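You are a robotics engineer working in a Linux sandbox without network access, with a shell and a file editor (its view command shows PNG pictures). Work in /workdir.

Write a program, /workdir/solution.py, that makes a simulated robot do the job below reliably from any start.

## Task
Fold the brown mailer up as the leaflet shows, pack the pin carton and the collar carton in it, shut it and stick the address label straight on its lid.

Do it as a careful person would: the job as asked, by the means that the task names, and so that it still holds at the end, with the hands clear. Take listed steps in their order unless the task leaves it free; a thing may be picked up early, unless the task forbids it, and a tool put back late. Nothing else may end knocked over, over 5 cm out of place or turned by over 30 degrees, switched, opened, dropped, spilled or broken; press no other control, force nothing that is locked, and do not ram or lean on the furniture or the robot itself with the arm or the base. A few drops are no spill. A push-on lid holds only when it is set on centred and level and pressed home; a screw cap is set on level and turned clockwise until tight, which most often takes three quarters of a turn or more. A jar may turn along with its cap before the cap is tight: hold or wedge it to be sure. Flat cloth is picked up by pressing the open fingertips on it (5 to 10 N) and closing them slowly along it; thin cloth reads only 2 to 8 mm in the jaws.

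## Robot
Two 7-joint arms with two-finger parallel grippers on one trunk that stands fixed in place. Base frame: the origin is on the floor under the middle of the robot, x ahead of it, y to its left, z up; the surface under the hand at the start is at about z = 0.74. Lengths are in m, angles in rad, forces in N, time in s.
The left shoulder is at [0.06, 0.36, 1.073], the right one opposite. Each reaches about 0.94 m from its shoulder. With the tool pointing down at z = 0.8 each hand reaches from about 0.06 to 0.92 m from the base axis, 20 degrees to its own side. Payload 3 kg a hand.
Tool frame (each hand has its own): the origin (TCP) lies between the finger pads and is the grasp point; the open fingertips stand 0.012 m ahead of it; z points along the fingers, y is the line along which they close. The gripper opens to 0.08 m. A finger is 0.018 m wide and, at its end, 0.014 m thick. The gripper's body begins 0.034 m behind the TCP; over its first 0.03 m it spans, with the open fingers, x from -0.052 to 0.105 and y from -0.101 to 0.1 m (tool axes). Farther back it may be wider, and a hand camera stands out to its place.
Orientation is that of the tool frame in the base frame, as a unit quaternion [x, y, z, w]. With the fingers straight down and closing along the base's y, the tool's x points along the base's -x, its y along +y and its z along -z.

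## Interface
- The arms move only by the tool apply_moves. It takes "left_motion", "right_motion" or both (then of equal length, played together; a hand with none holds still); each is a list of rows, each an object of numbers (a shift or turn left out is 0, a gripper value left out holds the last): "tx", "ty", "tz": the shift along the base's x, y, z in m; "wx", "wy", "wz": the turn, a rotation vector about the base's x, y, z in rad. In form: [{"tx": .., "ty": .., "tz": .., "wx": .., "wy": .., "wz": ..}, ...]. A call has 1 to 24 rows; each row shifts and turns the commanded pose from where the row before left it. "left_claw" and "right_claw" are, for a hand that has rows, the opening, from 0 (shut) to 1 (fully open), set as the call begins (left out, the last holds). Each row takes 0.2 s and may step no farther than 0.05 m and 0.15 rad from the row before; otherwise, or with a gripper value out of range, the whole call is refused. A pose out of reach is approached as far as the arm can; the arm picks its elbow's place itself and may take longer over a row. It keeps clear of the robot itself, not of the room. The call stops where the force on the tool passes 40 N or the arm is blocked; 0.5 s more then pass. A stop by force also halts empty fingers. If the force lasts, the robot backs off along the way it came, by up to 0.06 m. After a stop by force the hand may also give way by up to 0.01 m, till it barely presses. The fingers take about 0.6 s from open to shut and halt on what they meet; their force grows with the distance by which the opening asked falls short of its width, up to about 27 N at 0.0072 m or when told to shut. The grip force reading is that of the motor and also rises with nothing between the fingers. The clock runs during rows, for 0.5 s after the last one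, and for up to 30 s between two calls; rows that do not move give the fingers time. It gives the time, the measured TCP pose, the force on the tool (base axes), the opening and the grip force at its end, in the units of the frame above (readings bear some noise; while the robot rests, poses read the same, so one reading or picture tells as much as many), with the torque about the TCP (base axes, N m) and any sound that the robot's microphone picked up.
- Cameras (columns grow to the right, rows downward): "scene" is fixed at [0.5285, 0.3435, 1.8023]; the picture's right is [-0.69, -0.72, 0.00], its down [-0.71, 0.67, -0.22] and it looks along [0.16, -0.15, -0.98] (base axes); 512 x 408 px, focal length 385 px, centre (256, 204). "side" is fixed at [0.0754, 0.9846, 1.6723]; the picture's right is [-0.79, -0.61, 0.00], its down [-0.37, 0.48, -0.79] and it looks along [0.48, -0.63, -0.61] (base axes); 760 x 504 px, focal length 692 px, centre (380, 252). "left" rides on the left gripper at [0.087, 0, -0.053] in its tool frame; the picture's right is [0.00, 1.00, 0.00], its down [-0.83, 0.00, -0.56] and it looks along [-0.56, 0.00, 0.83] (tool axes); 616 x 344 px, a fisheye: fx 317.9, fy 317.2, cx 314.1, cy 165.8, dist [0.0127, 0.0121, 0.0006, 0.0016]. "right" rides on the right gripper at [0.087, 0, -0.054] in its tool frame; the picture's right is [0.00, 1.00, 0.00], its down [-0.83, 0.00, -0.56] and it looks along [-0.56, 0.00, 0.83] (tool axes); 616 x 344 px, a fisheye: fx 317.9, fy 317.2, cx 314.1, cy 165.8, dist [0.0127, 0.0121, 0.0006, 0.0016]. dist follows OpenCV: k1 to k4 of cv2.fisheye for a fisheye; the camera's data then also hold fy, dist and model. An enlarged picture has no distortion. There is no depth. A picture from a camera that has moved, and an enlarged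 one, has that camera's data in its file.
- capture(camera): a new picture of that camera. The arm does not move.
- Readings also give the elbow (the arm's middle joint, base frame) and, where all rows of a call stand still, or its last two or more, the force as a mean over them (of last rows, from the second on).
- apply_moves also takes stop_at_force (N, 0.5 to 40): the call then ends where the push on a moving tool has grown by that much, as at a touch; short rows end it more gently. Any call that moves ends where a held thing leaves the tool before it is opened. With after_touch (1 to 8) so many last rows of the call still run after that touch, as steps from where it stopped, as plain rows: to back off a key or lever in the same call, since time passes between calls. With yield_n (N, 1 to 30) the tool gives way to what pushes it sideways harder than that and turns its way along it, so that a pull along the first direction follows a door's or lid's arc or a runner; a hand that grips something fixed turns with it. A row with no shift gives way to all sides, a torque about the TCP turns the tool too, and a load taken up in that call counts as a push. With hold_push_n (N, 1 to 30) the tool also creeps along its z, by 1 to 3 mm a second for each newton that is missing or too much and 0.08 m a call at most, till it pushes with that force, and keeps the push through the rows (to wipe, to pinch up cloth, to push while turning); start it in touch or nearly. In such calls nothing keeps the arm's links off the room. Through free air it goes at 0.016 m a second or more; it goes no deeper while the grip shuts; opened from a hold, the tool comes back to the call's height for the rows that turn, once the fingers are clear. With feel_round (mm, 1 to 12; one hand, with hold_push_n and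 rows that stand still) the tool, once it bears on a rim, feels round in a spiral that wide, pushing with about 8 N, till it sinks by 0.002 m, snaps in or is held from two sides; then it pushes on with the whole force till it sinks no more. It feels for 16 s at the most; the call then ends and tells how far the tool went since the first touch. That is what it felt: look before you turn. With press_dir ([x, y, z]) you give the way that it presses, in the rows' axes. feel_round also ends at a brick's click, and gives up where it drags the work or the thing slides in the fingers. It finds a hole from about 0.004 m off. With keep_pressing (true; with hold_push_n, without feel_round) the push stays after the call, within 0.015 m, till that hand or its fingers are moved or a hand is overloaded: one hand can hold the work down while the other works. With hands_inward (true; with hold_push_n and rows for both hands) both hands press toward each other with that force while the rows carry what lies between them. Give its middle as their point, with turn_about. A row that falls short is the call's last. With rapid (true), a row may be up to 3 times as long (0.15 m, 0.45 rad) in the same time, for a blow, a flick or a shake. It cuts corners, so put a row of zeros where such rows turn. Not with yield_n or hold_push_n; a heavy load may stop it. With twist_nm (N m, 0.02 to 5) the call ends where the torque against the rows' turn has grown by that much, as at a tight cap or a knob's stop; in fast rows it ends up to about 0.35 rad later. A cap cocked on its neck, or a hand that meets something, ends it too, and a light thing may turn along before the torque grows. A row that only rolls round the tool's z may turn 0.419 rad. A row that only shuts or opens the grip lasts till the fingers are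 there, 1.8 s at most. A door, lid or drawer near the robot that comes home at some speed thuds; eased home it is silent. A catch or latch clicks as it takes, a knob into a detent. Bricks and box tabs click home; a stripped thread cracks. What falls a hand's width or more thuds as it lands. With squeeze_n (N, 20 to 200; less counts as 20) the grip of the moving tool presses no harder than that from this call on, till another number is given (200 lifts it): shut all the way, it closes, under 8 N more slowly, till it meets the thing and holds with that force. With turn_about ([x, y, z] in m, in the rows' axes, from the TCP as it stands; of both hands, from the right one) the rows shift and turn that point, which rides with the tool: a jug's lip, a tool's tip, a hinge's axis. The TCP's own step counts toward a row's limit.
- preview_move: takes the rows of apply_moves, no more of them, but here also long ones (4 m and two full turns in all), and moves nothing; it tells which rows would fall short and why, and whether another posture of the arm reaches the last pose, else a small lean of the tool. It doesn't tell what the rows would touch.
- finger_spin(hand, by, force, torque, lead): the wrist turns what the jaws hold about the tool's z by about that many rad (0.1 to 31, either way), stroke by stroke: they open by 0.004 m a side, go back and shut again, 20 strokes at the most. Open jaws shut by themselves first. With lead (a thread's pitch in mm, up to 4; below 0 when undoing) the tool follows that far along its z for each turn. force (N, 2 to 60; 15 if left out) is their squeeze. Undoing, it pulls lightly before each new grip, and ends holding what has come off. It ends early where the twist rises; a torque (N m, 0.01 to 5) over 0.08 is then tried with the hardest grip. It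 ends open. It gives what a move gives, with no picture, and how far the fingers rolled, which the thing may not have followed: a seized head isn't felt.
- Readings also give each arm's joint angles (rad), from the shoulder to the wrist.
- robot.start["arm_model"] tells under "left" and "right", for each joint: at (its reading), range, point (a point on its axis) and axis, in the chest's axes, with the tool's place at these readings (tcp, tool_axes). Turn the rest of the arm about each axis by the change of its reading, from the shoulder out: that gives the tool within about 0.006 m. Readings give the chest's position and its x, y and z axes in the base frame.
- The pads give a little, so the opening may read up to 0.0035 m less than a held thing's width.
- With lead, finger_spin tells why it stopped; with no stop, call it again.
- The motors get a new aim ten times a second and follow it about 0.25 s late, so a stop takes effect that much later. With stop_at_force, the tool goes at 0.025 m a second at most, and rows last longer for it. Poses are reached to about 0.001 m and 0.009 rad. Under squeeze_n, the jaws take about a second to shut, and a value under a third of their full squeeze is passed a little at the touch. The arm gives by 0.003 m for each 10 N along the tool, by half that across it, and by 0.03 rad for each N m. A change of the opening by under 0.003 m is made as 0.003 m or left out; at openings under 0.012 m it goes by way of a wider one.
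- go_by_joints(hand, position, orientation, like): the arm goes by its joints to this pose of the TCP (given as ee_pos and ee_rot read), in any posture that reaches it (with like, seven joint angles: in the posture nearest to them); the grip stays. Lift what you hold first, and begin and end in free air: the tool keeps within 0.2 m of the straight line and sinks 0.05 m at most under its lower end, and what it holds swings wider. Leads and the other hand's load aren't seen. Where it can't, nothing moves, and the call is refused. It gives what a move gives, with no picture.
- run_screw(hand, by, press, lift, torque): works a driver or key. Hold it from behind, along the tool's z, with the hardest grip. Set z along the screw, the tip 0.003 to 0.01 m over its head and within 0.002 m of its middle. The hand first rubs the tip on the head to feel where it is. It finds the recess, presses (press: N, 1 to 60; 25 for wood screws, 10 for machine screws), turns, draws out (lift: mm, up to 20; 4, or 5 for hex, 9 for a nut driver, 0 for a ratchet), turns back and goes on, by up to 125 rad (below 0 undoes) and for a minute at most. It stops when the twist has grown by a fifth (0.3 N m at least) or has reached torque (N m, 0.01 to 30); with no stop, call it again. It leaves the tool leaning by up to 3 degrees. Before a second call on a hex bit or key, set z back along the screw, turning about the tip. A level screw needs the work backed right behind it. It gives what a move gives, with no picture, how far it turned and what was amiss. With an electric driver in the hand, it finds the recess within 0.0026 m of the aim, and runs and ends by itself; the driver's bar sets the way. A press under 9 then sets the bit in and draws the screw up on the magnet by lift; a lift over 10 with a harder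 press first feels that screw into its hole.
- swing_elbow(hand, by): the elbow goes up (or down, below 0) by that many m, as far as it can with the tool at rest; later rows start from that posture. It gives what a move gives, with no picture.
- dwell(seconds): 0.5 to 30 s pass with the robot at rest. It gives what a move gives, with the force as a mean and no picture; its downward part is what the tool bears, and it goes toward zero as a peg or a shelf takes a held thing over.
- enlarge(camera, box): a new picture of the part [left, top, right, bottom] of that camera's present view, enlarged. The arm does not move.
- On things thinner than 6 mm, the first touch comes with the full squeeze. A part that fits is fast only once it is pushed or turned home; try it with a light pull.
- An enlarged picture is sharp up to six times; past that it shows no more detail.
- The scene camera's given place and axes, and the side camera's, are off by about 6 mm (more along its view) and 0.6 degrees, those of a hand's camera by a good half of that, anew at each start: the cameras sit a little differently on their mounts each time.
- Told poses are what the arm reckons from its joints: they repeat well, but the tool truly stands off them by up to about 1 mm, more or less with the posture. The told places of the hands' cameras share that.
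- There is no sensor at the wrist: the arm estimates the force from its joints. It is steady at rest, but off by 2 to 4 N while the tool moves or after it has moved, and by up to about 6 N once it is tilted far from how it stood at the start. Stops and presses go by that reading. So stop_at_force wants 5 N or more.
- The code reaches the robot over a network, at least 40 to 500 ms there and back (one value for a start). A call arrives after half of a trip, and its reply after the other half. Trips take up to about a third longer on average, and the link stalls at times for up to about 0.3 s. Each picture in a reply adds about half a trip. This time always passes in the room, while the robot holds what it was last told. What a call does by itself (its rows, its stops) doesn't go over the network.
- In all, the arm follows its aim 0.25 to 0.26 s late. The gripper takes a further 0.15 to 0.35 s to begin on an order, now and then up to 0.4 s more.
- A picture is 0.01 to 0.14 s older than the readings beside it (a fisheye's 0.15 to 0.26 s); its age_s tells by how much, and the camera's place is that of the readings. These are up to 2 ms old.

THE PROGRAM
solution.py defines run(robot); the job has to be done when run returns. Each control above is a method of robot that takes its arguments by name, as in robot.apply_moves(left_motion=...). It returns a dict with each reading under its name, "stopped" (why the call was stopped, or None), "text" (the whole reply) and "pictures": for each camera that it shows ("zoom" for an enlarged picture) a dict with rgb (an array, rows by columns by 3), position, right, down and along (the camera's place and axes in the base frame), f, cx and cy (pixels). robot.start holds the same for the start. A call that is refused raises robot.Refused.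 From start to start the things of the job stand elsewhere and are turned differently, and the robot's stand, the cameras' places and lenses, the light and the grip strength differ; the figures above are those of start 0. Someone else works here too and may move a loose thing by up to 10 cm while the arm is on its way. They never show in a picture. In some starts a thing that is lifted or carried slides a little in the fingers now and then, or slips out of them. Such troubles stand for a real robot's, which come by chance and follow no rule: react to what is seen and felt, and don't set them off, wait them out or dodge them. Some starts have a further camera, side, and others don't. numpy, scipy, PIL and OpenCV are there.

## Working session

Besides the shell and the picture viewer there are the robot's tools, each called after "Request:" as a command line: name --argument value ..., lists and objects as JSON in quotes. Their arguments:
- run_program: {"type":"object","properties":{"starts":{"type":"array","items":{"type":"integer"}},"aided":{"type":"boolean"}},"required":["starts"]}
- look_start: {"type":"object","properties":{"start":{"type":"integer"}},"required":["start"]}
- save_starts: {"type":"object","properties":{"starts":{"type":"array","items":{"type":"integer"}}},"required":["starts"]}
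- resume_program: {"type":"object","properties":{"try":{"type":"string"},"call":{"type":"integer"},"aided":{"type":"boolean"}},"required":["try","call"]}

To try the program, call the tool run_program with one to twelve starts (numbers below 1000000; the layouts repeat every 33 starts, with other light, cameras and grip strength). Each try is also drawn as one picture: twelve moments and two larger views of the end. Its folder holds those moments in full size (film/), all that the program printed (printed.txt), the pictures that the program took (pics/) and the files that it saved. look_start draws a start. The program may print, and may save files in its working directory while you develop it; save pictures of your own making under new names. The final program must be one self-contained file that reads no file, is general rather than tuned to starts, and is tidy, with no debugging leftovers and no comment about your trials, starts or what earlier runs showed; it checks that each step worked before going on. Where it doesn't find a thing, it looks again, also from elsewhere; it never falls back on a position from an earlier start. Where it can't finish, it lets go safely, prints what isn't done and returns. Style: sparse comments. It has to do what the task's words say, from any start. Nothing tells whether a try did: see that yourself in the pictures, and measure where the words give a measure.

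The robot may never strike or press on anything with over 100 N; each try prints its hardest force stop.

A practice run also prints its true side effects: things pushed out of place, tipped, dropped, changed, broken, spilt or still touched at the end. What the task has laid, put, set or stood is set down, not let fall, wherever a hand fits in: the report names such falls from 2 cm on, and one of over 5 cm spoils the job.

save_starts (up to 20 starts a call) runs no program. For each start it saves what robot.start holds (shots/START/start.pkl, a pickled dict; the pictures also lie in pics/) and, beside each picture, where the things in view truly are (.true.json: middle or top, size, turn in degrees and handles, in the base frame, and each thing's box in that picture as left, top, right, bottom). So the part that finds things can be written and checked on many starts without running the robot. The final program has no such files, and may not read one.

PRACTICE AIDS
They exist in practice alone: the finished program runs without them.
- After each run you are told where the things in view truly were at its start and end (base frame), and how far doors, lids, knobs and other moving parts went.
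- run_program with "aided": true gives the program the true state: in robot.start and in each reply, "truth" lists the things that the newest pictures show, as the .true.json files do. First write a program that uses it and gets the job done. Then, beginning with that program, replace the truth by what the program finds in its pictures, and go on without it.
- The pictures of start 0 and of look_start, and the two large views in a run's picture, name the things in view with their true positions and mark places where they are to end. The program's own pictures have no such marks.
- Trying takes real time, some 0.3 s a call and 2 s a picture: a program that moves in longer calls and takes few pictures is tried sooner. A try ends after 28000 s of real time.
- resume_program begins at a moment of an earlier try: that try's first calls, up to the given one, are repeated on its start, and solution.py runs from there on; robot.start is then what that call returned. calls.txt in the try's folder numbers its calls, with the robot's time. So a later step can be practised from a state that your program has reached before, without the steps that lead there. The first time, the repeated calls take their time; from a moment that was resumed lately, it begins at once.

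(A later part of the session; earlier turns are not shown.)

```bash
cd /workdir; ls; ls src dev old; wc -l src/*.py; cat src/a_motion.py
```

```text
__pycache__
dev
old
pics
runs
shots
solution.py
src
start0
dev:
a.png
b.png
build.sh
clear.py
col.py
e1.py
e2.py
e3.py
e4.py
e5.py
e6.py
e7.py
e8.py
geom.py
kin.py
last.sh
lay.py
lib0.py
maps.py
p1.py
p2.py
p3.py
p4.py
rect.py
sheet.py
sheet0.png
sheet1.png
sheet2.png
show.sh
t1.py
table.py
tile.py

old:
a_motion.py
b_model.py
dbg.py
r.py
w1.py
w2.py
w3.py
w4.py
w5.py
w6.py

src:
a_motion.py
b_model.py
c_sight.py
d_plan.py
dbg.py
e_steps.py
r.py
  297 src/a_motion.py
   77 src/b_model.py
  266 src/c_sight.py
   74 src/d_plan.py
   42 src/dbg.py
  365 src/e_steps.py
   36 src/r.py
 1157 total
import math

import cv2
import numpy as np
from scipy.optimize import least_squares
from scipy.spatial.transform import Rotation as Rot

HANDS = ("left", "right")
OTHER = {"left": "right", "right": "left"}

TABLE_Z = 740
TRAVEL_Z = 1060

# Points of the hand in the tool frame (mm).
TIP = (0, 0, 12)
TIP_AHEAD = (-9, 0, 12)  # fingertip edge on the side away from the camera
TIP_BEHIND = (9, 0, 12)


class Failed(Exception):
    """The job can't go on."""


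class Mishap(Exception):
    """A step went wrong and may be tried again."""


def cos(a):
    return math.cos(math.radians(a))


def sin(a):
    return math.sin(math.radians(a))


def wrap(a):
    return (a + 180) % 360 - 180


def rot(axis, a):
    return Rot.from_euler(axis, a, degrees=True)


def hand_rot(camera, lean=0.0, towards=None):
    """Fingers down, camera at this bearing, wrist leant towards a bearing (the camera's by default)."""
    towards = camera if towards is None else towards
    tilt = Rot.from_rotvec(math.radians(lean) * np.array([-sin(towards), cos(towards), 0]))
    return tilt * rot("z", camera) * rot("x", 180)


class Frame:
    """A level frame on the table; all lengths in this program are in mm, angles in degrees."""

    def __init__(self, x, y, z, yaw):
        self.origin = np.array([x, y, z], float)
        self.yaw = yaw
        self.rot = rot("z", yaw)

    def point(self, p):
        return self.origin + self.rot.apply(np.asarray(p, float))

    def local(self, p):
        return self.rot.inv().apply(np.asarray(p, float) - self.origin)

    def pose(self, p, q, at=TIP):
        """The tool pose that puts the hand's point `at` on p."""
        q = self.rot * q
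        return self.point(p) - q.apply(np.asarray(at, float)), q


WORLD = Frame(0, 0, 0, 0)


class Chain:
    """One arm's joints. It tells from which posture a path keeps clear of their ends."""

    def __init__(self, start, hand):
        model = start["arm_model"][hand]
        chest, axes = np.array(start["chest position"]), np.array(start["chest axes"])
        self.outward = 1 if hand == "left" else -1
        self.zero, self.range = np.array(model["at"]), np.array(model["range"])
        self.points = chest + np.array(model["point"]) @ axes
        self.axes = np.array(model["axis"]) @ axes
        self.axes /= np.linalg.norm(self.axes, axis=1)[:, None]
        self.tcp, self.tool = chest + np.array(model["tcp"]) @ axes, (np.array(model["tool_axes"]) @ axes).T

    def forward(self, joints):
        turn, shift, points, axes = np.eye(3), np.zeros(3), [], []
        for point, axis, by in zip(self.points, self.axes, joints - self.zero):
            points.append(turn @ point + shift)
            axes.append(turn @ axis)
            step = cv2.Rodrigues(axes[-1] * by)[0]
            turn, shift = step @ turn, step @ (shift - points[-1]) + points[-1]
        return turn @ self.tcp + shift, turn @ self.tool, np.array(points), np.array(axes)

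    def jacobian(self, joints):
        tcp, tool, points, axes = self.forward(joints)
        return tcp, tool, np.vstack([np.cross(axes, tcp - points).T, 0.3 * axes.T])

    def follow(self, joints, poses):
        """The joint angles along a path, each step taken with the least joint motion; None if out of reach."""
        trace = []
        for p, q in poses:
            for _ in range(80):
                tcp, tool, J = self.jacobian(joints)
                error = np.r_[p / 1000 - tcp, 0.3 * cv2.Rodrigues(q.as_matrix() @ tool.T)[0].ravel()]
                size = np.linalg.norm(error)
                if size < 0.002:
                    break
                joints = joints + J.T @ np.linalg.solve(J @ J.T + 1e-4 * np.eye(6), error * min(1, 0.03 / size))
                trace.append(joints)
            else:
                return None
        return np.array(trace or [joints])

    def swings(self, pose, wrist):
        """The postures that the arm passes through as its elbow swings with the tool held at this pose."""
        p, q = pose
        reach = p / 1000 - self.points[0]
        seed = np.array([math.atan2(reach[1], reach[0]), 0.3, 0, 2, wrist, 1, -0.8])
        _, tool, _, axes = self.forward(seed)
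        roll = (Rot.align_vectors([tool[:, 2]], [q.apply([0, 0, 1])])[0] * q).apply([1, 0, 0]) @ tool
        seed[6] += math.atan2(roll[1], roll[0]) * np.sign(axes[6] @ tool[:, 2])
        first = self.follow(seed, [pose])
        if first is None:
            return
        yield first[-1]
        for sign in (1, -1):
            joints, way = first[-1], sign * np.linalg.svd(self.jacobian(first[-1])[2])[2][-1]
            for _ in range(8):
                free = np.linalg.svd(self.jacobian(joints)[2])[2][-1]
                way = free * np.sign(free @ way)
                trace = self.follow(joints + 0.35 * way, [pose])
                if trace is None:
                    break
                joints = trace[-1]
                yield joints

    def postures(self, poses, wrists=(0,)):
        """(merit, joints) for the first pose, the roomiest for the whole path first."""
        found = []
        for wrist in wrists:
            for joints in self.swings(poses[0], wrist):
                joints = joints - 2 * np.pi * np.round((joints - self.range.mean(1)) / (2 * np.pi))
                trace = self.follow(joints, poses)
                if trace is not None and min(self.forward(j)[2][3][2] for j in trace[::4]) > 1.05:
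                    room = min((trace - self.range[:, 0]).min(), (self.range[:, 1] - trace).min(), 0.5)
                    if room > 0.03:
                        twist = 0.05 * abs(joints[2]) + (0.1 * np.abs(trace[:, 4]).max() if len(wrists) == 1 else 0)
                        found.append((room - twist, joints))
        return sorted(found, key=lambda f: -f[0])


class Arms:
    def __init__(self, robot):
        self.robot = robot
        self.last = robot.start
        self.chains = {hand: Chain(robot.start, hand) for hand in HANDS}
        self.aim = {}
        self.clicks = 0
        self.laden = set()
        self.sync(*HANDS)

    def pose(self, hand):
        return np.array(self.last[hand + "_ee_pos"]) * 1000, Rot.from_quat(self.last[hand + "_ee_rot"])

    def at(self, hand, point=TIP):
        p, q = self.pose(hand)
        return p + q.apply(np.asarray(point, float))

    def force(self, hand):
        return np.array(self.last[hand + "_contact_force"])

    def width(self, hand):
        return self.last[hand + "_grip_width"] * 1000

    def sync(self, *hands):
        for hand in hands:
            self.aim[hand] = self.pose(hand)

    def rows(self, paths, speed, spin):
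        rows = {hand: [] for hand in paths}
        now = dict(self.aim)
        for i in range(max(map(len, paths.values()))):
            steps = {}
            for hand, path in paths.items():
                p, q = path[min(i, len(path) - 1)]
                steps[hand] = np.r_[(p - now[hand][0]) / 1000, (q * now[hand][1].inv()).as_rotvec()]
                now[hand] = (p, q)
            seconds = max(max(1000 * np.linalg.norm(s[:3]) / speed, math.degrees(np.linalg.norm(s[3:])) / spin)
                          for s in steps.values())
            n = max(1, math.ceil(seconds / 0.2 - 1e-6))
            for hand, s in steps.items():
                rows[hand] += [dict(zip(("tx", "ty", "tz", "wx", "wy", "wz"), map(float, s / n)))] * n
        return rows, now

    def move(self, paths, speed=200, spin=40, rest=0, jaws=None, **options):
        """Runs each hand through its poses. False if the move was stopped."""
        paths = {hand: path if isinstance(path, list) else [path] for hand, path in paths.items()}
        rows, end = self.rows(paths, speed, spin)
        for hand, opening in (jaws or {}).items():
            options[hand + "_claw"] = float(np.clip(opening / 80, 0, 1))
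        rows = {hand: r + [{"tx": 0.0}] * rest for hand, r in rows.items()}
        for i in range(0, len(next(iter(rows.values()))), 24):
            chunk = {hand + "_motion": r[i:i + 24] for hand, r in rows.items()}
            self.last = self.robot.apply_moves(**chunk, **options)
            self.clicks += sum(line.startswith("heard") and "click" in line for line in self.last["text"].splitlines())
            if self.last["stopped"] or "out of reach" in self.last["text"]:
                self.sync(*paths)
                return False
        self.aim = end
        return True

    def go(self, hand, path, jaws=None, **options):
        """A move that has to go through. Card that springs out of the jaws ends a call, but does no harm."""
        path = path if isinstance(path, list) else [path]
        for _ in range(4):
            if self.move({hand: path}, jaws=None if jaws is None else {hand: jaws}, **options):
                return
            if "left the tool" not in (self.last["stopped"] or "") or hand in self.laden:
                break
            path = path[np.argmin([np.linalg.norm(p - self.aim[hand][0]) for p, _ in path]):]
        raise Mishap(f"the {hand} hand was stopped")

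    def entry(self, hand, pose):
        """A pose with the fingers down, high over this one and within easy reach."""
        p, q = pose
        shoulder = 1000 * self.chains[hand].points[0][:2]
        out = p[:2] - shoulder
        return (np.r_[shoulder + out * min(1, 690 / np.linalg.norm(out)), TRAVEL_Z],
                Rot.align_vectors([[0, 0, -1]], [q.apply([0, 0, 1])])[0] * q)

    def ready(self, hand, poses, level=False):
        """Goes, high over everything, to a posture that suits these poses; it ends over the first.

        With level, the hand works lying down and goes straight to the first pose, with its wrist either way up.
        """
        p, q = self.aim[hand]
        if p[2] < TRAVEL_Z - 40:
            self.move({hand: (self.entry(hand, (p, q))[0], q)})
        if not level and poses[0][0][2] < TRAVEL_Z - 20:
            poses = [self.entry(hand, poses[0])] + poses
        p, q = poses[0]
        for _, joints in self.chains[hand].postures(poses, (0, -2, 2) if level else (0,))[:12:2]:
            try:
                self.last = self.robot.go_by_joints(hand=hand, position=(p / 1000).tolist(),
                                                    orientation=q.as_quat().tolist(), like=joints.tolist())
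            except self.robot.Refused:
                continue
            self.sync(hand)
            return
        raise Mishap(f"the {hand} arm can't reach its work")

    def reaches(self, hand, poses):
        return bool(self.chains[hand].postures([self.entry(hand, poses[0])] + poses))

    def shifted(self, hand, by):
        p, q = self.aim[hand]
        return p + by, q

    def open(self, hand, opening):
        self.laden.discard(hand)
        self.move({hand: self.aim[hand]}, rest=4, jaws={hand: opening})
        self.sync(hand)

    def pinch(self, hand):
        self.go(hand, self.aim[hand], rest=7, jaws=0, squeeze_n=20)
        return self.width(hand)

    def wait(self, seconds):
        self.last = self.robot.dwell(seconds=seconds)

    def touch_down(self, hand, depth, level):
        """Sinks until the hand bears on something, which has to be at about this level."""
        self.sync(hand)
        for _ in range(3):
            if self.move({hand: self.shifted(hand, [0, 0, -depth])}, speed=10, stop_at_force=6):
                break
            lowest = min(self.at(hand, edge)[2] for edge in (TIP_AHEAD, TIP_BEHIND))
            if lowest < level + 2.2:
                return
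            depth = lowest - level + 5
        raise Mishap(f"the {hand} hand didn't land where it should")

    def press(self, hand, force):
        self.move({hand: self.aim[hand]}, rest=8, hold_push_n=force, keep_pressing=True, press_dir=[0, 0, -1])

    def rise(self, hand, by):
        self.sync(hand)
        self.move({hand: self.shifted(hand, [0, 0, by])}, speed=100)

    def withdraw(self, hand):
        """Lets go of whatever the hand pinches and backs out along its fingers."""
        self.sync(hand)
        if self.aim[hand][0][2] < TRAVEL_Z - 40:
            self.open(hand, max(self.width(hand) + 12, 30))
            self.move({hand: self.shifted(hand, self.aim[hand][1].apply([0, 0, -70]))}, speed=60)
```

```bash
cd /workdir; cat src/b_model.py; cat src/c_sight.py
```

```text
# The mailer's frame: x along the front wall, y towards the lid, the origin under the middle of the base.
HALF_X, HALF_Y = 88.2, 51.4
EAR_X, WING_X = 85, 77
FRONT_Y, LID_Y, TUCK_Y, END_Y = 115, 114.5, 214.2, 272
TOP_X, INNER_X, END_X = 151.3, 158.1, 220
HEIGHT = 64.6

CARTONS = {"pin carton": (86, 48, 20), "collar carton": (70, 44, 19)}
LABEL = (56, 76)
FEEDER = (120, 118, 75)
LABEL_TO_FEEDER = 45


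def mirrored(half):
    return half + [(-x, y) for x, y in reversed(half)]


def slab(outline, low, high):
    return np.array([(x, y, z) for z in (low, high) for x, y in outline], float)


def block(width, depth, low, high):
    return slab(mirrored([(width / 2, -depth / 2), (width / 2, depth / 2)]), low, high)


def make_panels():
    """name: (parent, a point of the crease, the way out from it, outline), all on the flat blank."""
    panels = {
        "base": (None, None, None, mirrored([(HALF_X, -HALF_Y), (HALF_X, HALF_Y)])),
        "front": ("base", (0, -HALF_Y), (0, -1), mirrored([(EAR_X, -HALF_Y), (EAR_X, -FRONT_Y)])),
        "back": ("base", (0, HALF_Y), (0, 1), mirrored([(EAR_X, HALF_Y), (EAR_X, LID_Y)])),
        "lid": ("back", (0, LID_Y), (0, 1), mirrored([(WING_X, LID_Y), (WING_X, TUCK_Y)])),
        "tuck": ("lid", (0, TUCK_Y), (0, 1),
                 mirrored([(72.7, TUCK_Y), (72.7, 251), (70, 261.5), (62.5, 269), (52, END_Y)])),
    }
    ear = [(EAR_X, 54), (133, 54), (133, 96.5), (108, 112), (EAR_X, 113)]
    wing = [(WING_X, 116), (95, 122), (109, 132), (121, 145), (131.5, 160), (131.5, 190), (WING_X, 208.5)]
    for s in (-1, 1):
        def side(points):
            return [(s * x, y) for x, y in points]

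        def strip(x0, y0, x1, y1):
            return side([(x0, -y0), (x1, -y1), (x1, y1), (x0, y0)])

        panels.update({
            ("front ear", s): ("front", (s * EAR_X, 0), (s, 0), side([(x, -y) for x, y in ear])),
            ("back ear", s): ("back", (s * EAR_X, 0), (s, 0), side(ear)),
            ("wing", s): ("lid", (s * WING_X, 0), (s, 0), side(wing)),
            ("outer", s): ("base", (s * HALF_X, 0), (s, 0), strip(HALF_X, 53.5, TOP_X, 53.5)),
            ("top", s): (("outer", s), (s * TOP_X, 0), (s, 0), strip(TOP_X, 50.5, INNER_X, 50.5)),
            ("inner", s): (("top", s), (s * INNER_X, 0), (s, 0), strip(INNER_X, 49, END_X, 46.7)),
        })
    return panels


PANELS = make_panels()


def mailer_pieces(frame, folds):
    """The corners of each panel of the mailer with these fold angles."""
    placed, pieces = {None: (frame.rot.as_matrix(), frame.origin)}, []
    for name, (parent, crease, out, outline) in PANELS.items():
        turn, shift = placed[parent]
        if folds.get(name):
            pivot = np.array([*crease, 1.5])
            fold = cv2.Rodrigues(math.radians(folds[name]) * np.array([out[1], -out[0], 0]))[0]
            turn, shift = turn @ fold, shift + turn @ (pivot - fold @ pivot)
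        placed[name] = turn, shift
        pieces.append(slab(outline, 0, 3) @ turn.T + shift)
    return pieces


def carton_pieces(name, frame):
    length, width, height = CARTONS[name]
    return [frame.point(block(length, width, 0, height))]


CAMERAS = ("scene",) + HANDS
MAP_STEP = 3
MAP_CORNER = np.array([230, -620])
MAP = MAP_CORNER + MAP_STEP * np.stack(np.mgrid[:310, :530], -1)


def cells(points):
    """The map's (rows, columns) under these points."""
    index = np.round((np.asarray(points)[..., :2] - MAP_CORNER) / MAP_STEP).astype(int)
    return tuple(np.moveaxis(np.clip(index, 0, np.array(MAP.shape[:2]) - 1), -1, 0))


def grown(mask, by):
    size = 2 * round(abs(by)) + 1
    change = cv2.dilate if by > 0 else cv2.erode
    return change(mask.astype(np.uint8), cv2.getStructuringElement(cv2.MORPH_ELLIPSE, (size, size))) > 0


def filled(loops, shape):
    mask = np.zeros(shape, np.uint8)
    for loop in loops:
        cv2.fillPoly(mask, [np.round(np.clip(loop, -9000, 9000) * 16).astype(np.int32)], 1, shift=4)
    return mask > 0


def on_map(pieces):
    hulls = [cv2.convexHull(piece[:, :2].astype(np.float32))[:, 0] for piece in pieces]
    return filled([(hull - MAP_CORNER)[:, ::-1] / MAP_STEP for hull in hulls], MAP.shape[:2])


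def sample(image, pixels, beyond=0):
    return cv2.remap(image.astype(np.float32), pixels.astype(np.float32), None, cv2.INTER_LINEAR,
                     borderMode=cv2.BORDER_CONSTANT, borderValue=beyond)


class View:
    """A picture, sorted by colour, and its camera. `mount` is that camera's error, as a shift and a turn."""

    def __init__(self, picture, mount):
        self.mount = mount
        self.position = 1000 * np.array(picture["position"])
        self.axes = np.array([picture[k] for k in ("right", "down", "along")])
        self.focal = np.array([picture["f"], picture.get("fy", picture["f"])])
        self.centre = np.array([picture["cx"], picture["cy"]]) - 0.5
        self.fisheye = picture["dist"] if picture.get("model") == "fisheye" else None
        self.shape = picture["rgb"].shape[:2]
        r, g, b = cv2.split(cv2.GaussianBlur(picture["rgb"].astype(np.float32), (0, 0), 0.8))
        red, yellow = (r - g) / (r + g + b + 30), (g - b) / (r + g + b + 30)
        table = (red < -0.1) & (yellow > 0.02)
        table = table if table.any() else ~table
        yellow -= 0.8 * np.clip(np.median(yellow[table]) - 0.07, -0.03, 0.03)
        self.green = (red < -0.06) & (yellow > 0.01)
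        self.brown = (red > 0.012) & (yellow > 0.056)
        self.blue = (red < -0.04) & (yellow < -0.02)
        self.dark = ~self.green & (g < 1.1 * np.median(g[table]))
        bright = (b > min(1.6 * np.median(b[table]), 190)) & ~self.green
        loops = cv2.findContours(bright.astype(np.uint8), cv2.RETR_EXTERNAL, cv2.CHAIN_APPROX_SIMPLE)[0]
        self.white = filled([loop[:, 0] for loop in loops], self.shape)
        ground = self.green | self.brown
        # For each kind of thing: a value that rises across its edge, its own pixels and those around it.
        self.kinds = {"card": (2 * g - r - b, self.brown, self.green),
                      "carton": (abs(r - g) + g - b, ~ground, ground),
                      "label": (-b, self.white, ~self.white)}

    def rays(self, points):
        turn = cv2.Rodrigues(np.radians(self.mount[3:]))[0]
        return ((points - self.position) @ self.axes.T - self.mount[:3]) @ turn

    def project(self, points):
        rays = self.rays(points)
        if self.fisheye is None:
            return rays[..., :2] / np.maximum(rays[..., 2:], 1) * self.focal + self.centre
        off = np.linalg.norm(rays[..., :2], axis=-1, keepdims=True) + 1e-9
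        angle = np.minimum(np.arctan2(off, rays[..., 2:]), 1.5)
        angle = angle * np.polyval([*self.fisheye[::-1], 1], angle ** 2)
        return rays[..., :2] / off * angle * self.focal + self.centre

    def mapped(self, image, z=TABLE_Z, beyond=0):
        return sample(image, self.project(np.dstack([MAP, np.full(MAP.shape[:2], z)])), beyond)

    def cast(self, pieces, z):
        """The pieces as this camera sees them against a level plane."""
        return [self.position + (p - self.position) * (z - self.position[2]) / (p[:, 2:] - self.position[2])
                for p in pieces]

    def outline(self, pieces, step=5):
        """Points along each convex piece's outline, as weights of the corners, and the mask of the whole."""
        corners, first, loops = np.vstack(pieces), 0, []
        unit = np.eye(len(corners))
        for piece in pieces:
            rays = self.rays(piece)
            if rays[:, 2].min() > 10:
                hull = first + cv2.convexHull((rays[:, :2] / rays[:, 2:]).astype(np.float32), returnPoints=False)[:, 0]
                loops.append([(unit[i] + (unit[j] - unit[i]) * t, unit[j] - unit[i])
                              for i, j in zip(hull, np.roll(hull, -1))
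                              for t in np.linspace(0, 1, 1 + int(np.linalg.norm(corners[j] - corners[i]) / step + 0.9))[:-1]])
            first += len(piece)
        mask = filled([self.project(np.array([w for w, _ in loop]) @ corners) for loop in loops if loop], self.shape)
        pairs = [(w, way) for loop in loops for w, way in loop if w.max() < 1]
        return np.array(pairs).reshape(-1, 2, len(corners)), mask

    def edges(self, pieces, kind, reach):
        """Where the thing's edges are seen within reach of its outline: weights, pixels and normals (mm a pixel)."""
        pairs, mask = self.outline(pieces)
        if not len(pairs):
            return pairs[:, 0], np.zeros((0, 2)), np.zeros((0, 2))
        points, ways = np.moveaxis(pairs @ np.vstack(pieces), 1, 0)
        pixels = self.project(points)
        normals = (self.project(points + 0.01 * ways) - pixels)[:, ::-1] * [1, -1]
        normals /= np.linalg.norm(normals, axis=1, keepdims=True) + 1e-12
        scale = np.linalg.norm(points - self.position, axis=1, keepdims=True) / self.focal[0]
        offsets = np.linspace(-1, 1, 49) * np.maximum(reach / scale, 2)

        def along(image, further):
            return sample(image, pixels[:, None] + (offsets + further)[..., None] * normals[:, None])

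        rising, own, around = self.kinds[kind]
        gap = np.maximum(2.5, 3 / scale)
        strength = (along(rising, 1) - along(rising, -1)) * (along(own, -gap) > 0.5) * (along(around, gap) > 0.5)
        best = strength.argmax(1)
        keep = (strength.max(1) > 6) & (best % 48 > 0) & (along(mask, 1.5 + gap / 2)[:, 24:].max(1) < 0.5)
        found = pixels + offsets[np.arange(len(best)), best][:, None] * normals
        return pairs[keep, 0], found[keep], (normals * scale)[keep]

    def misfit(self, pieces):
        """The area, in mm2, of card that lies outside the mailer's model and of table that shows inside it."""
        mask = self.outline(pieces)[1]
        scale = np.linalg.norm(pieces[0].mean(0) - self.position) / self.focal[0]
        parts = cv2.connectedComponents(self.brown.astype(np.uint8))[1]
        card = np.isin(parts, parts[mask & self.brown])
        wrong = (card & ~grown(mask, 1 + 4 / scale)) | (self.green & grown(mask, -1 - 4 / scale))
        return grown(grown(wrong, -2 / scale), 2 / scale).sum() * scale ** 2


def fit(views, kind, shape, guess, spread, reaches=(14, 8, 4, 3)):
    """Lays the outline of shape(values) on the edges seen. Gives the values and the length that agrees."""
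    values = np.array(guess, float)
    for reach in reaches:
        edges = [view.edges(shape(values), kind, reach) for view in views]

        def errors(trial):
            corners = np.vstack(shape(trial))
            return np.concatenate([((view.project(weights @ corners) - found) * normals).sum(1)
                                   for view, (weights, found, normals) in zip(views, edges)]
                                  + [(trial - guess) / spread])

        values = least_squares(errors, values, loss="cauchy", f_scale=reach / 4, x_scale=spread, max_nfev=12).x
    return values, 5 * (np.abs(errors(values)[:-len(values)]) < 1.5).sum()


def search(view, z, yaws, stencil, place, radius, own, around, allowed=1):
    """The best (score, x, y, yaw) within radius of a place; stencil(frame) gives the thing's mask and its rim's."""
    best = (0, *place, 0)
    allowed = allowed * (np.linalg.norm(MAP - place, axis=2) < radius)
    layers = view.mapped(own, z), view.mapped(around, z)
    for yaw in yaws:
        masks = stencil(Frame(*place, TABLE_Z, yaw))
        left, top, width, height = cv2.boundingRect((masks[0] | masks[1]).astype(np.uint8))
        row, column = np.clip(np.subtract(cells(place), (top, left)), 0, (height - 1, width - 1)).tolist()
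        score = allowed
        for layer, mask in zip(layers, masks):
            kernel = mask[top:top + height, left:left + width].astype(np.float32)
            score = score * cv2.filter2D(layer, -1, kernel / max(kernel.sum(), 1), anchor=(column, row),
                                         borderType=cv2.BORDER_CONSTANT)
        cell = np.unravel_index(score.argmax(), score.shape)
        best = max(best, (score[cell], *(place + MAP[cell] - MAP[top + row, left + column]), yaw))
    return best


def frame_at(values, z=TABLE_Z):
    return Frame(values[0], values[1], z, values[2])


def spot_mailer(view, folds, near=None):
    """(score, x, y, yaw), roughly."""
    def stencil(frame):
        inside = on_map(view.cast(mailer_pieces(frame, folds), TABLE_Z))
        return inside, grown(inside, 8) & ~inside

    if near is None:
        return search(view, TABLE_Z, range(-180, 180, 4), stencil, np.array([650, 50]), 500, view.brown, ~view.brown)
    yaws = near.yaw + np.arange(-36, 37, 4)
    return search(view, TABLE_Z, yaws, stencil, near.origin[:2], 160, view.brown, ~view.brown)


def measure_mailer(views, folds, near):
    """The mailer's frame and fold angles, from rough ones, and the area that they leave unexplained."""
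    _, *place = max(spot_mailer(view, folds, near) for view in views)
    names = list(folds)

    def shape(values):
        return mailer_pieces(frame_at(values), dict(zip(names, values[3:])))

    spread = [50, 50, 20] + [1 if name[0] in ("outer", "top") else 4 for name in names]
    values, length = fit(views, "card", shape, place + list(folds.values()), np.array(spread), (24, 14, 8, 4, 3))
    misfit = np.mean([view.misfit(shape(values)) for view in views])
    return frame_at(values), dict(zip(names, values[3:])), misfit if length > 300 else math.inf


def spot_carton(view, name, near=None, radius=160):
    """The carton's frame, or None."""
    def stencil(frame):
        inside = on_map(view.cast(carton_pieces(name, frame), z))
        return inside, grown(inside, 6) & ~grown(inside, 3)

    z = TABLE_Z + 10
    ground = view.green | view.brown
    blue = cv2.blur(view.mapped(view.blue, z), (21, 21)) > 0.03
    place, radius = (np.array([650, 400]), 600) if near is None else (near.origin[:2], radius)
    score, *values = search(view, z, range(0, 180, 10), stencil, place, radius, ~ground, ground,
                            blue == (name == "collar carton"))
    if score > 0.75:
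        values, length = fit([view], "carton", lambda v: carton_pieces(name, frame_at(v)), values,
                             np.array([20, 20, 20]), (10, 6, 3))
        if length > 110:
            return frame_at(values)
    return None


def spot_label(view, near=None):
    """The frame of the label on its feeder, with y from the free end to the feeder, or None."""
    def stencil(frame):
        inside = on_map([frame.point(block(*LABEL, 0, 0))])
        return inside, on_map([frame.point(block(*FEEDER[:2], 0, 0) + [0, LABEL_TO_FEEDER, 0])]) & ~grown(inside, 1)

    z = TABLE_Z + FEEDER[2]
    place, radius = (np.array([650, -200]), 420) if near is None else (near.origin[:2], 160)
    score, *values = search(view, z, range(-180, 180, 8), stencil, place, radius, view.white, view.dark)
    if score > 0.65:
        values, length = fit([view], "label", lambda v: [frame_at(v, z).point(block(*LABEL, 0, 0))], values,
                             np.array([20, 20, 20]), (8, 5, 3))
        if length > 110:
            return frame_at(values, z)
    return None


class Eyes:
    def __init__(self, robot):
        self.robot = robot
        self.mounts = np.zeros((len(CAMERAS), 6))
        self.scene = self.view("scene")

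    def view(self, camera):
        return View(self.robot.capture(camera=camera)["pictures"][camera], self.mounts[CAMERAS.index(camera)])

    def close_up(self, point, radius):
        """The scene camera's picture, enlarged about this point."""
        height, width = self.scene.shape
        half = radius * self.scene.focal[0] / np.linalg.norm(point - self.scene.position)
        middle = np.clip(self.scene.project(point), 20, (width - 20, height - 20))
        box = np.clip(np.r_[middle - half, middle + half], 0, (width, height) * 2)
        picture = self.robot.enlarge(camera="scene", box=box.astype(int).tolist())["pictures"]["zoom"]
        return View(picture, self.scene.mount)

    def calibrate(self, views, blank):
        """Takes the cameras' errors from their views of the flat blank, and gives its frame."""
        def shape(values):
            self.mounts[:] = values[3:].reshape(-1, 6)
            return mailer_pieces(frame_at(values), {})

        guess = np.r_[blank.origin[:2], blank.yaw, np.zeros(self.mounts.size)]
        spread = np.r_[50, 50, 20, [6, 6, 10, 0.6, 0.6, 0.6], [3, 3, 3, 0.35, 0.35, 0.35] * 2]
        values, length = fit(views, "card", shape, guess, spread, (24, 14, 8, 4, 3))
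        return frame_at(values) if length > 1500 else None
```

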